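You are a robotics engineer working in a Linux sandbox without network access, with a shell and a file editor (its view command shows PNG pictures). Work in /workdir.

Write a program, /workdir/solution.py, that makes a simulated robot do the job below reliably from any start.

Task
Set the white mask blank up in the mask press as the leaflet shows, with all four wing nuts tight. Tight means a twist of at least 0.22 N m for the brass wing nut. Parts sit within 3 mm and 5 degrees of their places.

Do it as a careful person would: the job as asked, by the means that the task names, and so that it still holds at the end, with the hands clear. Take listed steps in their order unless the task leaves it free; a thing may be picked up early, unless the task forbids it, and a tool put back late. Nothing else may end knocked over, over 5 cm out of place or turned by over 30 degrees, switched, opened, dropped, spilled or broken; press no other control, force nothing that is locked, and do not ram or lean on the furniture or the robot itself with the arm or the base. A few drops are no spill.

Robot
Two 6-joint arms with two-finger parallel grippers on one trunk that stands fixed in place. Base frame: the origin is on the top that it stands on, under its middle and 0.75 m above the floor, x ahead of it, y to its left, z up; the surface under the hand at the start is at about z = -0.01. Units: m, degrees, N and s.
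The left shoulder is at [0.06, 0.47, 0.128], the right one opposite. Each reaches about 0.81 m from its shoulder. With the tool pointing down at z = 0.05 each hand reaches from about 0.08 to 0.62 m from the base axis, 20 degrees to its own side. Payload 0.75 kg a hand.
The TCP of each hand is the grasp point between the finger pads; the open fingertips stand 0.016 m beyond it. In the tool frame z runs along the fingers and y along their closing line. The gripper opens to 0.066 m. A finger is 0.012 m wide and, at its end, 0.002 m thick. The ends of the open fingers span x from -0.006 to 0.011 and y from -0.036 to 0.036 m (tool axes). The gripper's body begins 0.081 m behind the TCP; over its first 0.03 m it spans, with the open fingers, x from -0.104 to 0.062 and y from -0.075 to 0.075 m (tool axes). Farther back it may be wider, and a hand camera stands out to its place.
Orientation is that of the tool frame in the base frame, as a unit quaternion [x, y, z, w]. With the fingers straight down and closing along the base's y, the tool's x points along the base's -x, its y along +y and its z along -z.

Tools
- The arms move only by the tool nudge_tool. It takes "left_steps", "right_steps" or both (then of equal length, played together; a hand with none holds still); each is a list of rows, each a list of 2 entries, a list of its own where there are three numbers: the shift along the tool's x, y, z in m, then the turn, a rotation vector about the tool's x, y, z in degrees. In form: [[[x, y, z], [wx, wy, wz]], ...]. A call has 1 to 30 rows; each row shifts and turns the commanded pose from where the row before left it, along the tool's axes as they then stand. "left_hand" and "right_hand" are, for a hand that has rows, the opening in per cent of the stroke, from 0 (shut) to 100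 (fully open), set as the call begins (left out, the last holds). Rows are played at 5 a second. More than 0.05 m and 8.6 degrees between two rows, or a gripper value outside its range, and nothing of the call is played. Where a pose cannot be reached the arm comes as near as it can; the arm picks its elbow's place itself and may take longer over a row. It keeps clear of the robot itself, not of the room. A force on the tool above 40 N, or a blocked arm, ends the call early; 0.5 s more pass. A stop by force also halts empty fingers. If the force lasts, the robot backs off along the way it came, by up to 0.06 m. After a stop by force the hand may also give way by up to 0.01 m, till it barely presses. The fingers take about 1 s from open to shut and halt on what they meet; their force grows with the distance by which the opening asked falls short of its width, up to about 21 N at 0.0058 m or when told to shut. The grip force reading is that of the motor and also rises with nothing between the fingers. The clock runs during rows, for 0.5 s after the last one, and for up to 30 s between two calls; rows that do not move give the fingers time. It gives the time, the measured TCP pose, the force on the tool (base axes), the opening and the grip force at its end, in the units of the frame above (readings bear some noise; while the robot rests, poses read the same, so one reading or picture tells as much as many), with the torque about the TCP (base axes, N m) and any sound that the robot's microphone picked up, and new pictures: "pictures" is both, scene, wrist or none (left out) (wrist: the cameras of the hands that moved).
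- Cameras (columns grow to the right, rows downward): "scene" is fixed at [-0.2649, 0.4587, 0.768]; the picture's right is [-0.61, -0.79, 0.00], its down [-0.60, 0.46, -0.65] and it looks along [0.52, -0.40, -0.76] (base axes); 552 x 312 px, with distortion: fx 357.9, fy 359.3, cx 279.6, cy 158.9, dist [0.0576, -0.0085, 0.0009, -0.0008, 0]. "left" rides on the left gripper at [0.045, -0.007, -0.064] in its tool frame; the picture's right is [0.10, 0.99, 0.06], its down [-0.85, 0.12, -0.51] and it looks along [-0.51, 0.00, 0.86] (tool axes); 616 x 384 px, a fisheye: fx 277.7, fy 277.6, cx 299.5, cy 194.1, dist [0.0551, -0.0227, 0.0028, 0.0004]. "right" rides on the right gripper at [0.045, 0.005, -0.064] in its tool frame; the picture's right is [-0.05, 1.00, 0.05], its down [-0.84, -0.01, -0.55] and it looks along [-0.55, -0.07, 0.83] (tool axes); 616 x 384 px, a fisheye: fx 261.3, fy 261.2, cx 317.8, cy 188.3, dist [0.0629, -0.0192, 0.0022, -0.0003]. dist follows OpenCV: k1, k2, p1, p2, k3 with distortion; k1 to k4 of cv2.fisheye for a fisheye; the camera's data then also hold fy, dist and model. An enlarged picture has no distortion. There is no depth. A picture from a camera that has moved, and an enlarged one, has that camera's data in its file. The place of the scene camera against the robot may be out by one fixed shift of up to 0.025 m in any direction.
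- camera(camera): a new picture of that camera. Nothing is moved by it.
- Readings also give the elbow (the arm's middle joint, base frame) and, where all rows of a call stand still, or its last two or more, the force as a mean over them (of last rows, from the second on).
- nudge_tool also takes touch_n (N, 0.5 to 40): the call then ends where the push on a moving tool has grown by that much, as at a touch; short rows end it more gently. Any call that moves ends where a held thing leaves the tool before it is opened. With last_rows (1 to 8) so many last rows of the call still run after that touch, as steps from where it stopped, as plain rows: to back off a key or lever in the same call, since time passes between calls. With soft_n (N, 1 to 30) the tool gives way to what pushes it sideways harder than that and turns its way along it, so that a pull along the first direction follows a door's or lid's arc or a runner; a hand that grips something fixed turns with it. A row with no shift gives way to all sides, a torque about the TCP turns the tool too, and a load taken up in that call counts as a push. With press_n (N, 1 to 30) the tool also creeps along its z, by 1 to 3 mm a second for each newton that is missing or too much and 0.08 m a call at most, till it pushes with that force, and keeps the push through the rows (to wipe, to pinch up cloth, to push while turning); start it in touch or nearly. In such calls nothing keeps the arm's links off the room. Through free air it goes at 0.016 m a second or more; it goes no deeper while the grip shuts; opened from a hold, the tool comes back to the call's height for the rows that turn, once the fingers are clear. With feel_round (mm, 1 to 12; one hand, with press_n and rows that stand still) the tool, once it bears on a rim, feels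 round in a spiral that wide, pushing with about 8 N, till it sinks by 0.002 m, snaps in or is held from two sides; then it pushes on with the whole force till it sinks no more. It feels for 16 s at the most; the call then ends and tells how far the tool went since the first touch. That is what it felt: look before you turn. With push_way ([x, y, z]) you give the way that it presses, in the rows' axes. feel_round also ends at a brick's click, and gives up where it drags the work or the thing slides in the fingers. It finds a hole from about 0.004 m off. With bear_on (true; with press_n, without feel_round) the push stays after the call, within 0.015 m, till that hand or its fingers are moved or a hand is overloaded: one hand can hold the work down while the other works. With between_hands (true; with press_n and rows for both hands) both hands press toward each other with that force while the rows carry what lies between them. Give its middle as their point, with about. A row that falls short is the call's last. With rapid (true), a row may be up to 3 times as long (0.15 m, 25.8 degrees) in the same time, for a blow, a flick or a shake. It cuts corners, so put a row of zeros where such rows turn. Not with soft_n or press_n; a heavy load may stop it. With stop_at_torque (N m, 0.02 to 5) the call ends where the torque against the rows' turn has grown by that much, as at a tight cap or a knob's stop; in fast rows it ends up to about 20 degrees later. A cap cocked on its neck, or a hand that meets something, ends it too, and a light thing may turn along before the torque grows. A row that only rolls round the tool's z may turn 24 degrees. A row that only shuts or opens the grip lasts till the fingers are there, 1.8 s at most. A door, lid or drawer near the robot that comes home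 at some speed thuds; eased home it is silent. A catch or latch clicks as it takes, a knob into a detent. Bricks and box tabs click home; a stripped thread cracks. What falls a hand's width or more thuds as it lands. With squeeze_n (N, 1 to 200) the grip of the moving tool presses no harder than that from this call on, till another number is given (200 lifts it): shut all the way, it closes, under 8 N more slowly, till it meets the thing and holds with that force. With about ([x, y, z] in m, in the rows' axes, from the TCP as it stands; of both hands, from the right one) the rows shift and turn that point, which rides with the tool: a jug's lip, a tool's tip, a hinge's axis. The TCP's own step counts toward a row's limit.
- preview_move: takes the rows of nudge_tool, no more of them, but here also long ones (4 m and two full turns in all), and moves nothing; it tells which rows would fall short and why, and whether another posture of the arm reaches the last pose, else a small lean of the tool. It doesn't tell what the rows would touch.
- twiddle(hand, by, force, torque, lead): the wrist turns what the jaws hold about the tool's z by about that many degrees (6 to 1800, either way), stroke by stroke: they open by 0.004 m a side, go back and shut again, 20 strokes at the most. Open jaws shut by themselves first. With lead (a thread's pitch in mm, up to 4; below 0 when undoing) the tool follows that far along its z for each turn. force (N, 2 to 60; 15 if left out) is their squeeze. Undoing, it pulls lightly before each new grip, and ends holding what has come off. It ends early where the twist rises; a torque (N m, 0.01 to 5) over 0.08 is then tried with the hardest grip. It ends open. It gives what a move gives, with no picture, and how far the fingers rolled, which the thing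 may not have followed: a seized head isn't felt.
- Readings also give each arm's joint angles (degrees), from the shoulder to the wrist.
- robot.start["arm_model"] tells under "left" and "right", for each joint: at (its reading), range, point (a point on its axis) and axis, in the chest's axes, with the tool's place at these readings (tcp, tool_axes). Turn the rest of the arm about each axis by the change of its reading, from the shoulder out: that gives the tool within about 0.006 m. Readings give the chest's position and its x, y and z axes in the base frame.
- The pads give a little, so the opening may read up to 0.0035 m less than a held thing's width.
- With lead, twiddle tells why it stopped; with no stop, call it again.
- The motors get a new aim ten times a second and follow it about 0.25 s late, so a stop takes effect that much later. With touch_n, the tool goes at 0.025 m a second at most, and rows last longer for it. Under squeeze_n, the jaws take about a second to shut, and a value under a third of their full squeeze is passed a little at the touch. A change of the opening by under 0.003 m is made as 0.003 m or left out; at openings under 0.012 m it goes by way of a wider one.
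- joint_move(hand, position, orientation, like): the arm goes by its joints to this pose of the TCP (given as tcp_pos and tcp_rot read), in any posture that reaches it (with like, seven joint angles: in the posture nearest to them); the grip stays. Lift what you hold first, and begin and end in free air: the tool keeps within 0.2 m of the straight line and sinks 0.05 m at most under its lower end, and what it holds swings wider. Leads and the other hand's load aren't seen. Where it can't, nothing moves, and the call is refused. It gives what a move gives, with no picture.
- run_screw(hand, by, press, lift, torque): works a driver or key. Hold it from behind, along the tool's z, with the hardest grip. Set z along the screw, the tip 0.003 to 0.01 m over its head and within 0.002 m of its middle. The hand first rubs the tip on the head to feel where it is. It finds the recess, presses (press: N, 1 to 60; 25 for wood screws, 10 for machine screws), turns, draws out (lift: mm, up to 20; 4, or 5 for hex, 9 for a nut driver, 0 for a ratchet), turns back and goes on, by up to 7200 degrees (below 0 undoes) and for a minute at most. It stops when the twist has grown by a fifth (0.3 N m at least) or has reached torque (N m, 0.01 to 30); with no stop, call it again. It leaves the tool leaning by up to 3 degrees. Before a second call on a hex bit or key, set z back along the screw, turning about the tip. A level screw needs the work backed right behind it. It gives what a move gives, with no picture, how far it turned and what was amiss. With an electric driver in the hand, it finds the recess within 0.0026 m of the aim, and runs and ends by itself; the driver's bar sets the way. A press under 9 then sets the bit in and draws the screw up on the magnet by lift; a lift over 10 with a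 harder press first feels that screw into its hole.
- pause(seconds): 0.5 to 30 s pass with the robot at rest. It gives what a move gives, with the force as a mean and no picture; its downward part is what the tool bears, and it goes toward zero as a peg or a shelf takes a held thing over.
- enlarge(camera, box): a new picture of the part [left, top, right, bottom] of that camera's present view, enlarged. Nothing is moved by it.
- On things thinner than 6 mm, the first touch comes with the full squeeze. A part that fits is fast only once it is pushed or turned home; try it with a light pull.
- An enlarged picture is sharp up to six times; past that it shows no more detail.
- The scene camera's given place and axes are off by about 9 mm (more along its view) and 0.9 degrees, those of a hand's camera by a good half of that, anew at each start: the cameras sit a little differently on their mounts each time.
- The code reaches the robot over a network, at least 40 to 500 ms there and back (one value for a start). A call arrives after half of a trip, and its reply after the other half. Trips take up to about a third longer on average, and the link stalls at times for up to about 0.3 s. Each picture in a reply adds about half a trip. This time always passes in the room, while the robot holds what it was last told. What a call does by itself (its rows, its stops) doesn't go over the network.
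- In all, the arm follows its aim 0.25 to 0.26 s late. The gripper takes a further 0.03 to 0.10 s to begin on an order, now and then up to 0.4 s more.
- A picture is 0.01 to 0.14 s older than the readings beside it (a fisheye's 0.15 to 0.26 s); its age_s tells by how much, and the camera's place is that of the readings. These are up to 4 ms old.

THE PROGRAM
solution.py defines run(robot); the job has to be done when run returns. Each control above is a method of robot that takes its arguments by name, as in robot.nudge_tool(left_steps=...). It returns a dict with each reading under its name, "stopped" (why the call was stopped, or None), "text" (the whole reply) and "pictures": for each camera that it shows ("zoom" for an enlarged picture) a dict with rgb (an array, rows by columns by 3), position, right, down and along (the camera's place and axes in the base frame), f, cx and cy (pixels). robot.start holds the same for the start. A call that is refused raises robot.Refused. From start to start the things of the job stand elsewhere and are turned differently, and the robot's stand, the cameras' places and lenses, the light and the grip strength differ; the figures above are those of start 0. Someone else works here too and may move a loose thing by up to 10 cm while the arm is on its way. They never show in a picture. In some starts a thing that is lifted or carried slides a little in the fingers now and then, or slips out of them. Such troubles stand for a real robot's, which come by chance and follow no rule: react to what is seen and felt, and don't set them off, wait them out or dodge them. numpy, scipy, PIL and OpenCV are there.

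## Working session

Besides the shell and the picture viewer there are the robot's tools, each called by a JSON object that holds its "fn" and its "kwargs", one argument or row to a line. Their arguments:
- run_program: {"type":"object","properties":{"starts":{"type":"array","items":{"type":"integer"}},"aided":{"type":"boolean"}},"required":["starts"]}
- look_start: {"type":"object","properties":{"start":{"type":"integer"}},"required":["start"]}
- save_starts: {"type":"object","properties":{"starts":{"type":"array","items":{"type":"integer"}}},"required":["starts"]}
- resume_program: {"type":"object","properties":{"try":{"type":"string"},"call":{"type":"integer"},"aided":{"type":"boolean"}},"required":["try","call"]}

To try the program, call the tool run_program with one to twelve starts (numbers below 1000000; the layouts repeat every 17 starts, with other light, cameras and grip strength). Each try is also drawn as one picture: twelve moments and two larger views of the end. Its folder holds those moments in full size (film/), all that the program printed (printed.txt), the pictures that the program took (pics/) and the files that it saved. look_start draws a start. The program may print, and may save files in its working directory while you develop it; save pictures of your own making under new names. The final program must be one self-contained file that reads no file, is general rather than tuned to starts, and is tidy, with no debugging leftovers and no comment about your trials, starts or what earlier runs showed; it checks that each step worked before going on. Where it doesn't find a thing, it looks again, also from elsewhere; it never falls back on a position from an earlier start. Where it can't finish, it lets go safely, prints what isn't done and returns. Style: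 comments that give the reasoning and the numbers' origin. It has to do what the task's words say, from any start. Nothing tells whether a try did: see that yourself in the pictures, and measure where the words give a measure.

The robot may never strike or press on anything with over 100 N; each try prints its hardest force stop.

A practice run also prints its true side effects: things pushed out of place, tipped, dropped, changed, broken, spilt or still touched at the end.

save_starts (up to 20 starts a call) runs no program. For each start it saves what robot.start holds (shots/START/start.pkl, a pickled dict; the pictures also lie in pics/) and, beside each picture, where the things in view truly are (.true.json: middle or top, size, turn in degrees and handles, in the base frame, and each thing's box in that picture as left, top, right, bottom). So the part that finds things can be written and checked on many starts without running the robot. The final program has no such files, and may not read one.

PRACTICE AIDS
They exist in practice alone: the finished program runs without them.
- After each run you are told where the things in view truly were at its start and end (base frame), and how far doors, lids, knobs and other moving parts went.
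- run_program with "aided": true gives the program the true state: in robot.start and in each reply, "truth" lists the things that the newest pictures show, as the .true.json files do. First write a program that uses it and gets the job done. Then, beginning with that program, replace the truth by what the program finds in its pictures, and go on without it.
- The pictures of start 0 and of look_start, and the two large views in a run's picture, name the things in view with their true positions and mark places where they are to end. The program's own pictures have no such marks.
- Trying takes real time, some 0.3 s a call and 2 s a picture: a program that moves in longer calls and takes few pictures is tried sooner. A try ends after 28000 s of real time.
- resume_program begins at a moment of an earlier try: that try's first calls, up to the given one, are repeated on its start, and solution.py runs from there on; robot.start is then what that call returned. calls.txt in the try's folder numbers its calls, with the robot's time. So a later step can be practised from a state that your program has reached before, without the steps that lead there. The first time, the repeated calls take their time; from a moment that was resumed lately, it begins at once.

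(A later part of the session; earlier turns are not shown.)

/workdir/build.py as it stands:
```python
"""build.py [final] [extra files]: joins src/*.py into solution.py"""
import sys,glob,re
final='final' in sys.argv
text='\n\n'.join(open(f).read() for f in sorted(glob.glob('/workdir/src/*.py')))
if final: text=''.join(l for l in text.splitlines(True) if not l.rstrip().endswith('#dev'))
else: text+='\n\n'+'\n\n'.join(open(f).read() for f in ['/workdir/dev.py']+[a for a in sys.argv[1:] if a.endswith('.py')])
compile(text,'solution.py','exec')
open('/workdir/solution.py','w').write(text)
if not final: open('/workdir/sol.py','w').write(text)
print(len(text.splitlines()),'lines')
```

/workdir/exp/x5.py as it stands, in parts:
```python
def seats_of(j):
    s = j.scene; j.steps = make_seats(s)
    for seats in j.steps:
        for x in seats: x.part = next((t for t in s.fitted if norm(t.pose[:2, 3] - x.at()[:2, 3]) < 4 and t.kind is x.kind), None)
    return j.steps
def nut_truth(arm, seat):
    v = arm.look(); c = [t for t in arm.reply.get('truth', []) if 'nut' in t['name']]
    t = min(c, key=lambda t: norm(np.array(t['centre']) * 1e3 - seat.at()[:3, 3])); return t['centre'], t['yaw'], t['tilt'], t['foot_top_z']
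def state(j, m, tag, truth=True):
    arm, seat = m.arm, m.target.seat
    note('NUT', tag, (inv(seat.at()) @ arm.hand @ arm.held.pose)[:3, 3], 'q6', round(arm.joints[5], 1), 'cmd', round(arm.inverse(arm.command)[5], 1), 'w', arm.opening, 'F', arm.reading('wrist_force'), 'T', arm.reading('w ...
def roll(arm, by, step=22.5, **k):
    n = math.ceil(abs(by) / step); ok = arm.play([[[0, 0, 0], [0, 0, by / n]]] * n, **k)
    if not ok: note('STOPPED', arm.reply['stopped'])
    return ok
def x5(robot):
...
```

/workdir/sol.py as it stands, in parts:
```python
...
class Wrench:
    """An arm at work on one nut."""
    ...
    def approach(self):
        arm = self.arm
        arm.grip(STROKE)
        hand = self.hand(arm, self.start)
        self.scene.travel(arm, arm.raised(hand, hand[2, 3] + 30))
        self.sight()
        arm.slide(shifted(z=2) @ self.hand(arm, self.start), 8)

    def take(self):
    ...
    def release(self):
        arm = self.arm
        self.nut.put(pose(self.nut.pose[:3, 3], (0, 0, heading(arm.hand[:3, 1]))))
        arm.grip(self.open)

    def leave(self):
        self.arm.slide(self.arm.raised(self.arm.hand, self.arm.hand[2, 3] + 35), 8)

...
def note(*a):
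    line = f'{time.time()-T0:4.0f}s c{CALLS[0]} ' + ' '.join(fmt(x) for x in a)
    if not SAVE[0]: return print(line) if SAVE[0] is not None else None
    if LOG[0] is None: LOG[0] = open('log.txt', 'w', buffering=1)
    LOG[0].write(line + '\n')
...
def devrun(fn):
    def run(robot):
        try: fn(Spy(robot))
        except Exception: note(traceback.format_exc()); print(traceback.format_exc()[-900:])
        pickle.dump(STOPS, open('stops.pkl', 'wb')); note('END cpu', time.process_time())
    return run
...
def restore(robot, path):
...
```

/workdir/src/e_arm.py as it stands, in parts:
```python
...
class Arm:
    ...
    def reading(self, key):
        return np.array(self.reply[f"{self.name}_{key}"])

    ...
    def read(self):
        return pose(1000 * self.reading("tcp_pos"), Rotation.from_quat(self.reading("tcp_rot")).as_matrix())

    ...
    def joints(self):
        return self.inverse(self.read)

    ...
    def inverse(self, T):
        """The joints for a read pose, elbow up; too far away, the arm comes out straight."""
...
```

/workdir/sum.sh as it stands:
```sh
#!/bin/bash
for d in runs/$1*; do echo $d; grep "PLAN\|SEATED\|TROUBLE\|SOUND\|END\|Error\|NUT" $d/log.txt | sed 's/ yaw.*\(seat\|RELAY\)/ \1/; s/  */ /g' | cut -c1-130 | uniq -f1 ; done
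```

```bash
cd /workdir && ./sum.sh 022 | head -70; grep "nut at\|take miss" runs/022*/log.txt | head -36 | sed 's/  */ /g'
```

```text
runs/022_start9
 1s c475 PLAN wing nut left 1.15 from [233. 255. 20.] to [180.7 66.9 113.9] seat w 38.92 lean 0.00 0.65 0.50
 68s c519 SEATED wing nut [ 0.38 0.13 -0.36 0.23 -0.62 0.44]
 68s c519 PLAN wing nut left 1.22 from [251. 321. 19.] to [314.8 81.7 114. ] seat w 38.92 lean 0.00 0.67 0.55
 104s c548 SEATED wing nut [ 0.27 -0.65 -1.55 -0.72 -0.06 0.42]
 104s c548 PLAN wing nut right 2.29 from [ 128. -153. 9.] to [196.8 -82.3 114. ] seat w 16.85 lean 0.00 0.80 0.50
 142s c583 SEATED wing nut [-0.4 0.22 -0.26 -0.08 -0.2 -0.08]
 142s c583 PLAN wing nut left 8.35 from [194. 403. 10.] to [331.1 -68.6 114.1] seat w 16.85 lean 30.00 5.15 1.20
 184s c621 SEATED wing nut [-0.37 0.07 -0.17 0.32 1.57 0.57]
 184s c621 NUT right 50
 220s c635 NUT stroke 178.88 36.40 [ 2.5 2.7 -0.9] [0.13 0.28 0.16]
 252s c645 NUT stroke 180.37 36.70 [-1.7 -0.7 -0.2] [-0.12 -0.02 0.21]
 278s c653 NUT stroke 181.17 36.40 [-3.1 -6.4 0.8] [0.01 0.04 0.14]
 301s c661 NUT stroke 181.30 37.40 [ 0. -0.2 -0.3] [0.34 0.07 0.15]
 323s c668 NUT stroke 179.89 37.40 [-1.9 -3.8 0.4] [0.17 0.08 0.17]
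 347s c675 NUT stroke 180.29 37.40 [-0.6 -2.3 0.1] [0.45 0.07 0.14]
 371s c683 NUT stroke 182.49 38.20 [-0.9 -1. 0.3] [0.03 0.12 0.17]
 395s c691 NUT stroke 67.61 37.40 [ 0. -0.1 0.5] [0.03 0.1 0.16]
 399s c694 NUT truth ([0.328, -0.068, 0.115], -148.0, 0, [0.105, 0.125])
 399s c694 NUT left 50
 433s c709 NUT stroke 109.57 36.40 [-3.8 4. -2.1] [-0.09 0. 0.2 ]
 461s c716 NUT stroke 179.96 36.40 [-0.4 -0.4 -0.4] [ 0.05 -0.11 0.15]
 489s c723 NUT stroke 180.56 36.40 [-4.7 7.2 -1.9] [-0.07 -0.15 0.15]
 517s c730 NUT stroke 180.15 36.40 [-2.2 2.2 0.3] [-0.08 -0.17 0.18]
 543s c737 NUT stroke 180.38 36.40 [ 0. 1. -0.2] [-0.11 -0.11 0.15]
 566s c745 NUT stroke 182.17 37.80 [-2.2 2.5 -0.1] [-0.13 -0.29 0.18]
 587s c752 NUT stroke 180.21 38.20 [-0.5 -1.4 -0.7] [-0.06 -0.3 0.17]
 607s c759 NUT stroke 139.00 38.20 [-0.3 -0.8 0.7] [ 0.01 -0.28 0.14]
 611s c762 NUT truth ([0.311, 0.082, 0.115], 30.0, 0, [0.105, 0.125])
 611s c762 NUT left 50
 635s c776 NUT stroke 126.81 37.40 [ 0.1 -0.4 0.1] [-0.04 -0.26 0.16]
 656s c783 NUT stroke 180.10 37.40 [-0.3 -0.2 -0.1] [ 0.06 -0.02 0.16]
 678s c790 NUT stroke 180.41 37.40 [-0.8 1.8 0.8] [-0.21 -0.2 0.12]
 702s c797 NUT stroke 180.05 36.70 [0. 0.8 0. ] [0.04 0.07 0.21]
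 733s c804 NUT stroke 180.10 36.40 [-1.6 3.6 -0.1] [-0.21 -0.23 0.13]
 772s c813 NUT stroke 182.77 36.40 [-1.3 0.8 -1.7] [-0.25 -0.21 0.22]
 803s c821 NUT stroke 180.75 38.20 [-0.2 0.5 -0.7] [0.01 0.05 0.17]
 828s c828 NUT stroke 121.01 38.20 [ 0.2 -0.4 -0.2] [-0.03 0.14 0.19]
 833s c831 NUT truth ([0.178, 0.071, 0.115], -149.0, 0, [0.105, 0.125])
 833s c831 NUT right 50
 875s c843 NUT stroke 162.43 38.20 [-1.2 -5.6 -0.2] [0.1 0.28 0.12]
 907s c850 NUT stroke 180.21 38.20 [-0.6 -1.7 0.5] [0.07 0.12 0.2 ]
 933s c857 NUT stroke 179.88 38.20 [-0.9 -3.7 0.4] [0.06 0.06 0.15]
 959s c865 NUT stroke 182.87 37.40 [-1.1 -0.5 0.1] [-0.03 0.12 0.13]
 987s c872 NUT stroke 180.55 36.70 [1.1 1.6 0.2] [0. 0.08 0.17]
1018s c879 NUT stroke 179.57 36.40 [-1.5 -3.3 0.4] [0.33 0.1 0.14]
1049s c887 NUT stroke 182.61 36.40 [1. 1.8 0.3] [0.45 0.16 0.13]
1072s c895 NUT stroke 83.87 37.40 [ 1.3 0.9 -0.1] [ 0.08 -0.03 0.18]
1075s c898 NUT truth ([0.192, -0.079, 0.115], 30.0, 0, [0.105, 0.125])
1075s c898 END cpu 8.74
 192s c626 nut at [ 0.34 0.11 0.58 0.01 -0. 0.37]
 194s c630 nut at [ 0.34 0.47 0.27 0.01 -0. 0.3 ]
 194s c630 take miss [ 0.76 1. -3.12 -0.09 0.26 0.04]
 226s c639 nut at [ 0.17 0.6 -0.2 0.01 -0.01 -177.84]
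 226s c639 take miss [-0.68 0.23 2.38 -0.19 -0.32 0.39]
 257s c649 nut at [ 0.1 0.57 -0.65 0.01 -0.01 -176.93]
 257s c649 take miss [-0.97 0.32 0.7 -0.33 -0.11 0.61]
 283s c657 nut at [ 0.12 0.47 -1.15 0.01 -0.01 -177.09]
 283s c657 take miss [-0.98 -0.22 0.89 -0.43 -0.12 0.91]
 306s c665 nut at [ 0.32 0.01 -1.86 0.01 -0.01 -177.42]
 306s c665 take miss [ 0.5 0.17 0.08 -0.09 0.03 1.04]
 327s c672 nut at [ 0.5 0.06 -2.36 0.01 -0.01 -176.61]
 327s c672 take miss [-0.3 0.28 -0.1 -0.19 -0.21 1.5 ]
 352s c679 nut at [ 1.34 -1.05 -3. 0.01 -0.01 -175.94]
 352s c679 take miss [ 0.95 -0.37 0.06 -0.19 -0.21 2.29]
 376s c687 nut at [ 1.44 -0.95 -3.52 0.01 -0.01 -177.85]
 376s c687 take miss [ 0.68 -1.55 -0.38 0.23 0.17 0.13]
 406s c699 nut at [ 1.26 -0.98 -0.03 0. -0. 0.04]
 409s c703 nut at [ 1.19 -0.67 -0.1 0. -0. -0.04]
 409s c703 take miss [ 1.56 0.75 0.7 -0.25 -0.01 -0.02]
 438s c713 nut at [ 0.99 -1.07 -0.37 -0.01 0. 71.36]
 438s c713 take miss [ 0.27 -0.06 1.02 -0.08 -0.04 0.92]
 466s c720 nut at [ 0.95 -1.09 -0.9 -0.01 0. 71.94]
 466s c720 take miss [ 0.18 0.25 1.8 -0.1 -0.2 1.09]
 494s c727 nut at [ 0.92 -1.26 -1.56 -0.01 -0. 71.89]
 494s c727 take miss [ 0.23 -0.55 1.64 0.07 -0.21 1.45]
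 522s c734 nut at [ 0.8 -1.03 -2.22 -0.01 0. 72.33]
 522s c734 take miss [ 0.43 0.14 1.88 -0.02 -0.29 1.73]
 547s c741 nut at [ 1.03 -1.17 -2.74 -0.01 -0. 72.76]
 547s c741 take miss [-0.81 0.28 2.19 -0.13 -0.69 1.91]
 570s c749 nut at [ 0.74 -1.27 -3.16 -0.01 0. 71.06]
 570s c749 take miss [-0.87 0.59 -0.46 -0.18 -0.27 0.62]
 591s c756 nut at [ 0.42 -1.46 -3.88 -0.01 0. 71.55]
 591s c756 take miss [-0.56 0.6 -0.77 -0.19 -0.44 1.43]
 615s c766 nut at [ 0.1 -1.41 -0.2 -0. 0. 0.37]
 617s c770 nut at [ 0.18 -1.81 -0.25 0. -0. 0.3 ]
```

```bash
cd /workdir
python3 - <<'E'
s=open('/workdir/exp/x5.py').read()
s=s[:s.index('def state')]+'''def x7(robot):
    j = restore(robot, '/workdir/runs/022_start9/cp898.pkl'); s = j.scene; seats = seats_of(j)[5]
    ws = [Wrench(s, seats[k]) for k in (0, 3, 1, 2)]
    for rnd, angle in enumerate((180, 135, 135, 135)):
        for k, w in enumerate(ws):
            arm = w.arm; w.approach(); left = angle; out = []; T = 0
            while left > 5 and T < 0.4 + 0.2 * rnd:
                w.take()
                while left > 5 and arm.rolled < w.end and T < 0.4 + 0.2 * rnd:
                    step = 22.5 if rnd == 0 else 15 if T < 0.25 else 6
                    arm.roll(step); left -= step; T = arm.reading('wrist_torque')[2]
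                    out.append(f'{angle-left:.0f}:{T:.2f}/{arm.side * (arm.inverse(arm.command)[5] - arm.joints[5]):.1f}')
                    if arm.opening < 33: left = 0; out.append(f'slip {arm.opening}')
                w.release()
            w.leave(); t = nut_truth(arm, w.seat)
            note('NUT', rnd, k, ' '.join(out), t[0][2], t[1], str([(x['centre'], x['yaw']) for x in arm.reply['truth'] if x['name'] == 'mask press']))
run = devrun(x7)
'''
open('/workdir/exp/x7.py','w').write(s)
E
python3 build.py exp/x7.py
```

```text
1910 lines
```

{"fn": "resume_program", "kwargs": {
  "try": "022_start9",
  "call": 898,
  "aided": true
}}

```text
start 9: the program ran to its end; ended at 1126 s after 3 calls; force stops 0; side effects: none; picture: runs/023_start9/film.png
truly, at the start (base frame, m): mask press middle [0.253, 0.0, 0.062], turned -84.0 degrees; red eye block middle [0.245, 0.196, 0.033], turned -100.0 degrees; red eye block middle [0.257, 0.411, 0.024], turned 161.0 degrees; white mask blank middle [0.326, 0.23, 0.03], turned 93.0 degrees; wooden top mould middle [0.306, -0.254, 0.042], turned -84.0 degrees; blue clamp bar middle [0.216, -0.28, 0.013], turned -162.0 degrees; blue clamp bar middle [0.126, -0.29, 0.011], turned -159.0 degrees; black collar middle [0.126, 0.273, 0.004], turned 96.0 degrees; black collar middle [0.198, 0.285, 0.013], turned -54.0 degrees; black collar middle [0.122, 0.351, 0.004], turned 130.0 degrees; black collar middle [0.358, 0.405, 0.004], turned 126.0 degrees; brass wing nut middle [0.231, 0.256, 0.018], turned -168.0 degrees; brass wing nut middle [0.249, 0.321, 0.018], turned 86.0 degrees; brass wing nut middle [0.192, 0.404, 0.009], turned -102.0 degrees; brass wing nut middle [0.126, -0.15, 0.009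], turned 160.0 degrees; press leaflet middle [0.549, 0.071, 0.132], turned -91.0 degrees
truly, at the end (base frame, m): mask press middle [0.281, 0.019, 0.062], turned -52.0 degrees; red eye block middle [0.3, -0.012, 0.052], turned 138.0 degrees; wooden top mould middle [0.281, 0.019, 0.069], turned -52.0 degrees; blue clamp bar middle [0.327, -0.04, 0.089], turned -53.0 degrees; blue clamp bar middle [0.235, 0.079, 0.089], turned -52.0 degrees; black collar middle [0.273, -0.081, 0.099], turned 42.0 degrees; black collar middle [0.288, 0.12, 0.099], turned 108.0 degrees; black collar middle [0.38, 0.001, 0.099], turned 78.0 degrees; black collar middle [0.181, 0.037, 0.099], turned -151.0 degrees; brass wing nut middle [0.093, 0.149, 0.007], turned 9.0 degrees; brass wing nut middle [0.38, 0.001, 0.115], turned -56.0 degrees; brass wing nut middle [0.273, -0.082, 0.119], turned -53.0 degrees; press project board middle [0.268, -0.003, 0.003], turned -90.0 degrees; press leaflet middle [0.549, 0.071, 0.132], turned -91.0 degrees
   !! stop None ['left hand out of reach, approached as far as the arm can: row 6 (row 6: joint 6 at its end (1 is at the shoulder); short by 0.022 m and 4.0 degrees)']
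Traceback (most recent call last):
  File "solution.py", line 1850, in run
    try: fn(Spy(robot))
         ~~^^^^^^^^^^^^
  File "solution.py", line 1899, in x7
    arm = w.arm; w.approach(); left = angle; out = []; T = 0
                 ~~~~~~~~~~^^
  File "solution.py", line 1547, in approach
    self.scene.travel(arm, arm.raised(hand, hand[2, 3] + 30))
    ~~~~~~~~~~~~~~~~~^^^^^^^^^^^^^^^^^^^^^^^^^^^^^^^^^^^^^^^^
  File "solution.py", line 1061, in travel
    self.park(other)
    ~~~~~~~~~^^^^^^^
  File "solution.py", line 1066, in park
    arm.follow(self.route(arm, arm.home), pace=40)
    ~~~~~~~~~~^^^^^^^^^^^^^^^^^^^^^^^^^^^^^^^^^^^^
  File "solution.py", line 858, in follow
    raise Trouble(f"the {self.name} arm was stopped")
<run_path>.Trouble: the left arm was stopped
```

```bash
cd /workdir && grep "NUT\|SOUND\|Error\|Trouble" runs/023*/log.txt | cut -c1-420
```

```text
    raise Trouble(f"the {self.name} arm was stopped")
<run_path>.Trouble: the left arm was stopped
```

```bash
cd /workdir && ls && wc -l src/*.py dev.py off.py exp/*.py && cat build.py && cat src/a_geometry.py src/b_shapes.py
```

```text
build.py
dev.py
dev_models.py
exp
mont.py
off.py
pics
plot.py
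py
runs
shots
sol.py
solution.py
src
start0
sum.sh
tmp
   101 src/a_geometry.py
   174 src/b_shapes.py
   181 src/c_parts.py
   212 src/d_vision.py
   236 src/e_arm.py
    66 src/f_calibration.py
   363 src/g_scene.py
   145 src/h_plan.py
    87 src/i_nuts.py
   214 src/j_job.py
    84 dev.py
    28 off.py
   100 exp/base.py
    17 exp/blobs.py
    28 exp/e1.py
    49 exp/e2.py
    26 exp/e3.py
    16 exp/e4.py
    50 exp/plans.py
     3 exp/x1.py
    16 exp/x2.py
     9 exp/x3.py
     8 exp/x4.py
    29 exp/x5.py
    15 exp/x6.py
    25 exp/x7.py
  2282 total
"""build.py [final] [extra files]: joins src/*.py into solution.py"""
import sys,glob,re
final='final' in sys.argv
text='\n\n'.join(open(f).read() for f in sorted(glob.glob('/workdir/src/*.py')))
if final: text=''.join(l for l in text.splitlines(True) if not l.rstrip().endswith('#dev'))
else: text+='\n\n'+'\n\n'.join(open(f).read() for f in ['/workdir/dev.py']+[a for a in sys.argv[1:] if a.endswith('.py')])
compile(text,'solution.py','exec')
open('/workdir/solution.py','w').write(text)
if not final: open('/workdir/sol.py','w').write(text)
print(len(text.splitlines()),'lines')
import contextlib
import itertools
import math
from collections import namedtuple
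from functools import cached_property, lru_cache

import cv2
import numpy as np
from scipy.optimize import least_squares
from scipy.spatial import ConvexHull
from scipy.spatial.transform import Rotation

cv2.setNumThreads(1)

# ---------------------------------------------------------------------------
# Geometry. Lengths are in mm and angles in degrees; poses are 4 x 4 matrices.
# ---------------------------------------------------------------------------

UP = np.array([0.0, 0.0, 1.0])
norm = np.linalg.norm


def rot(vector):
    """The rotation matrix of a rotation vector."""
    return cv2.Rodrigues(np.radians(np.asarray(vector, float)))[0]


def rotvec(matrix):
    skew = np.array([matrix[2, 1] - matrix[1, 2], matrix[0, 2] - matrix[2, 0], matrix[1, 0] - matrix[0, 1]])
    angle = heading([np.trace(matrix[:3, :3]) - 1, norm(skew)])
    return angle * unit(skew) if angle < 170 else Rotation.from_matrix(matrix[:3, :3]).as_rotvec(degrees=True)


def pose(place=(0, 0, 0), turn=(0, 0, 0)):
    """A pose from a place and a rotation vector or matrix."""
    T = np.eye(4)
    T[:3, :3] = turn if np.ndim(turn) == 2 else rot(turn)
    T[:3, 3] = place
    return T


def turned(x=0.0, y=0.0, z=0.0):
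    return pose(turn=(x, y, z))


def shifted(x=0.0, y=0.0, z=0.0):
    return pose((x, y, z))


def inv(T):
    return pose(-T[:3, :3].T @ T[:3, 3], T[:3, :3].T)


def apply(T, points):
    return np.asarray(points, float) @ T[:3, :3].T + T[:3, 3]


def about(point, turn):
    """The motion that turns about a point."""
    return pose(point, turn) @ pose(-np.asarray(point, float))


def unit(v):
    return v / (norm(v, axis=-1, keepdims=True) + 1e-12)


def angle_between(a, b):
    return float(np.degrees(np.arccos(np.clip(unit(a) @ unit(b), -1, 1))))


def swing(a, b):
    """The shortest turn from direction a to direction b."""
    return unit(np.cross(a, b)) * angle_between(a, b)


def heading(v):
    return math.degrees(math.atan2(v[1], v[0]))


def tilt(T):
    return angle_between(T[:3, 2], UP)


def apart(A, B):
    """The distance and the angle between two poses."""
    return norm(A[:3, 3] - B[:3, 3]), norm(rotvec(A[:3, :3].T @ B[:3, :3]))


def blend(A, B, share):
    """The pose part of the way from A to B."""
    turn = rotvec(A[:3, :3].T @ B[:3, :3])
    return pose(A[:3, 3] + share * (B[:3, 3] - A[:3, 3]), A[:3, :3] @ rot(share * turn))


def step_of(T):
    """A pose as six numbers: its shift and its rotation vector."""
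    return np.r_[T[:3, 3], rotvec(T)]


def stepped(step):
    return pose(step[:3], step[3:])
# ---------------------------------------------------------------------------
# Shapes: edges to match in pictures, and convex solids that hide or collide.
# ---------------------------------------------------------------------------

class Shape:
    """Rows of `edges`: a point, the edge's direction, the normals of the two
    faces that meet there. An edge shows if it is a crease or lies on the
    outline. `solids` are the corner points of convex pieces."""

    def __init__(self, edges=(), solids=()):
        self.edges = np.concatenate(edges) if len(edges) else np.zeros((0, 4, 3))
        self.solids = [np.reshape(s, (-1, 3)) for s in solids]
        self.crease = np.sum(self.edges[:, 2] * self.edges[:, 3], 1) < 0.8

    def __add__(self, other):
        return Shape([self.edges, other.edges], self.solids + other.solids)

    def moved(self, T, scale=1.0):
        edges = self.edges @ T[:3, :3].T
        edges[:, 0] = edges[:, 0] * scale + T[:3, 3]
        return Shape([edges], [apply(T, s * scale) for s in self.solids])

    @cached_property
    def corners(self):
        return np.concatenate(self.solids)

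    @cached_property
    def middle(self):
        return (self.corners.min(0) + self.corners.max(0)) / 2

    @cached_property
    def radius(self):
        return norm(self.corners - self.middle, axis=1).max()

    @cached_property
    def points(self):
        """Corners and edge points, thinned to one in 2.5 mm, for collision tests."""
        points = np.vstack([self.corners, self.edges[:, 0]])
        return points[np.unique(np.round(points / 2.5), axis=0, return_index=True)[1]]

    @cached_property
    def planes(self):
        """For each solid: its face planes and a ball that holds it."""
        planes = []
        for solid in self.solids:
            # The bounding box's faces keep sharp corners from seeming to reach far out.
            bounds = np.column_stack([np.vstack([np.eye(3), -np.eye(3)]), np.r_[-solid.max(0), solid.min(0)]])
            faces = np.unique(np.vstack([ConvexHull(solid).equations, bounds]).round(4), axis=0)
            middle = (solid.min(0) + solid.max(0)) / 2
            planes.append((faces.astype(np.float32), middle, norm(solid - middle, axis=1).max()))
        return planes

    def hides(self, points, eye, grow):
        """Which points are hidden from the eye by the solids, grown by `grow`."""
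        hidden = np.zeros(len(points), bool)
        rays = eye - points
        lengths = np.sum(rays * rays, 1)
        for faces, middle, radius in self.planes:
            along = np.clip(np.sum((middle - points) * rays, 1) / lengths, 0, 1)
            near = np.flatnonzero(~hidden & (norm(points + along[:, None] * rays - middle, axis=1) < radius + grow))
            if len(near):
                height = points[near].astype(np.float32) @ faces[:, :3].T + (faces[:, 3] - grow)
                rate = rays[near].astype(np.float32) @ faces[:, :3].T + 1e-9
                cut = -height / rate
                enter = np.where(rate < 0, cut, 0).max(1).clip(0)
                leave = np.where(rate > 0, cut, 1).min(1).clip(None, 1)
                hidden[near] = enter < leave
        return hidden

    def clearance(self, points, far=30.0):
        """About how far each point is outside the solids (`far` at most)."""
        gap = np.full(len(points), far)
        for faces, middle, radius in self.planes:
            near = np.flatnonzero(norm(points - middle, axis=1) < radius + far)
            if len(near):
                gap[near] = np.minimum(gap[near], (points[near] @ faces[:, :3].T + faces[:, 3]).max(1))
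        return gap


def sample_edges(starts, ends, left, right, pitch):
    counts = np.maximum(1, np.round(norm(ends - starts, axis=1) / pitch)).astype(int)
    index = np.repeat(np.arange(len(counts)), counts)
    share = np.concatenate([(np.arange(n) + 0.5) / n for n in counts])[:, None]
    way = (ends - starts)[index]
    return np.stack([starts[index] + share * way, unit(way), left[index], right[index]], 1)


def loft(rings, pitch):
    """A solid through stacked rings of points, anticlockwise seen from the last."""
    rings = np.array(rings, float)
    ahead = np.roll(rings, -1, 1)
    walls = unit(np.cross(ahead[1:] - rings[:-1], rings[1:] - ahead[:-1]))
    caps = [unit(np.cross(rings[k], ahead[k]).sum(0)) * np.ones_like(rings[k]) for k in (0, -1)]
    faces = [-caps[0], *walls, caps[1]]
    edges = [sample_edges(rings[k], ahead[k], faces[k], faces[k + 1], pitch) for k in range(len(rings))]
    edges += [sample_edges(rings[k], rings[k + 1], wall, np.roll(wall, 1, 0), pitch) for k, wall in enumerate(walls)]
    return Shape(edges, [rings])


def rim(ring, normal, pitch):
    """The mouth of a hole in a face; it shows whenever that face does."""
    normal = normal * np.ones_like(ring)
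    return Shape([sample_edges(ring, np.roll(ring, -1, 0), normal, 0 * normal, pitch)])


def at_height(outline, z):
    return np.column_stack([outline, z * np.ones(len(outline))])


def upright(profile, y):
    """An outline in x and z, set at y."""
    return at_height(profile, y)[:, [0, 2, 1]]


def circle(diameter, n=24):
    a = np.arange(n) * 2 * np.pi / n
    return diameter / 2 * np.column_stack([np.cos(a), np.sin(a)])


def oblong(length, width):
    return np.array([[1, 1], [-1, 1], [-1, -1], [1, -1]]) * [length / 2, width / 2]


def almond(length, width, n=12):
    """The eye's outline: two circular arcs."""
    radius = (length ** 2 + width ** 2) / (4 * width)
    a = np.arcsin(length / 2 / radius) * np.linspace(1, -1, n, endpoint=False)
    arc = np.column_stack([radius * np.sin(a), radius * np.cos(a) - radius + width / 2])
    return np.vstack([arc, -arc])


def prism(outline, low, high, pitch):
    return loft([at_height(outline, low), at_height(outline, high)], pitch)


def box(low, high):
    low, high = np.array(low, float), np.array(high, float)
    return prism(oblong(*(high - low)[:2]) + (low + high)[:2] / 2, low[2], high[2], 12)


def bore(diameter, height):
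    ring = circle(diameter, 20)
    return rim(at_height(ring, height), UP, 2) + rim(at_height(ring, 0), -UP, 2)


def standing(shape, attitude, place, floor):
    """The pose of a shape that is turned like `attitude` and rests on a floor, its middle over a place."""
    middle, low = apply(attitude, shape.middle), apply(attitude, shape.corners)[:, 2].min()
    return shifted(*place[:2] - middle[:2], floor - low) @ attitude


class Thing:
    """A shape at a pose."""

    def __init__(self, shape, T, kind=None):
        self.shape, self.kind = shape, kind
        self.put(T)

    def put(self, T):
        self.pose, self.back = T, inv(T)
        self.middle, self.corners = apply(T, self.shape.middle), apply(T, self.shape.corners)
        self.low, self.high = self.corners.min(0), self.corners.max(0)

    def hides(self, points, eye, grow):
        return self.shape.hides(apply(self.back, points), apply(self.back, eye), grow)

    def gap(self, others, far=25.0):
        """About the distance to the nearest of other things (`far` at most; below 0 if they overlap)."""
        for other in others:
            if np.maximum(self.low - other.high, other.low - self.high).max() < far:
                T = self.back @ other.pose
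                far = min(self.shape.clearance(apply(T, other.shape.points), far).min(),
                          other.shape.clearance(apply(inv(T), self.shape.points), far).min())
        return far
```

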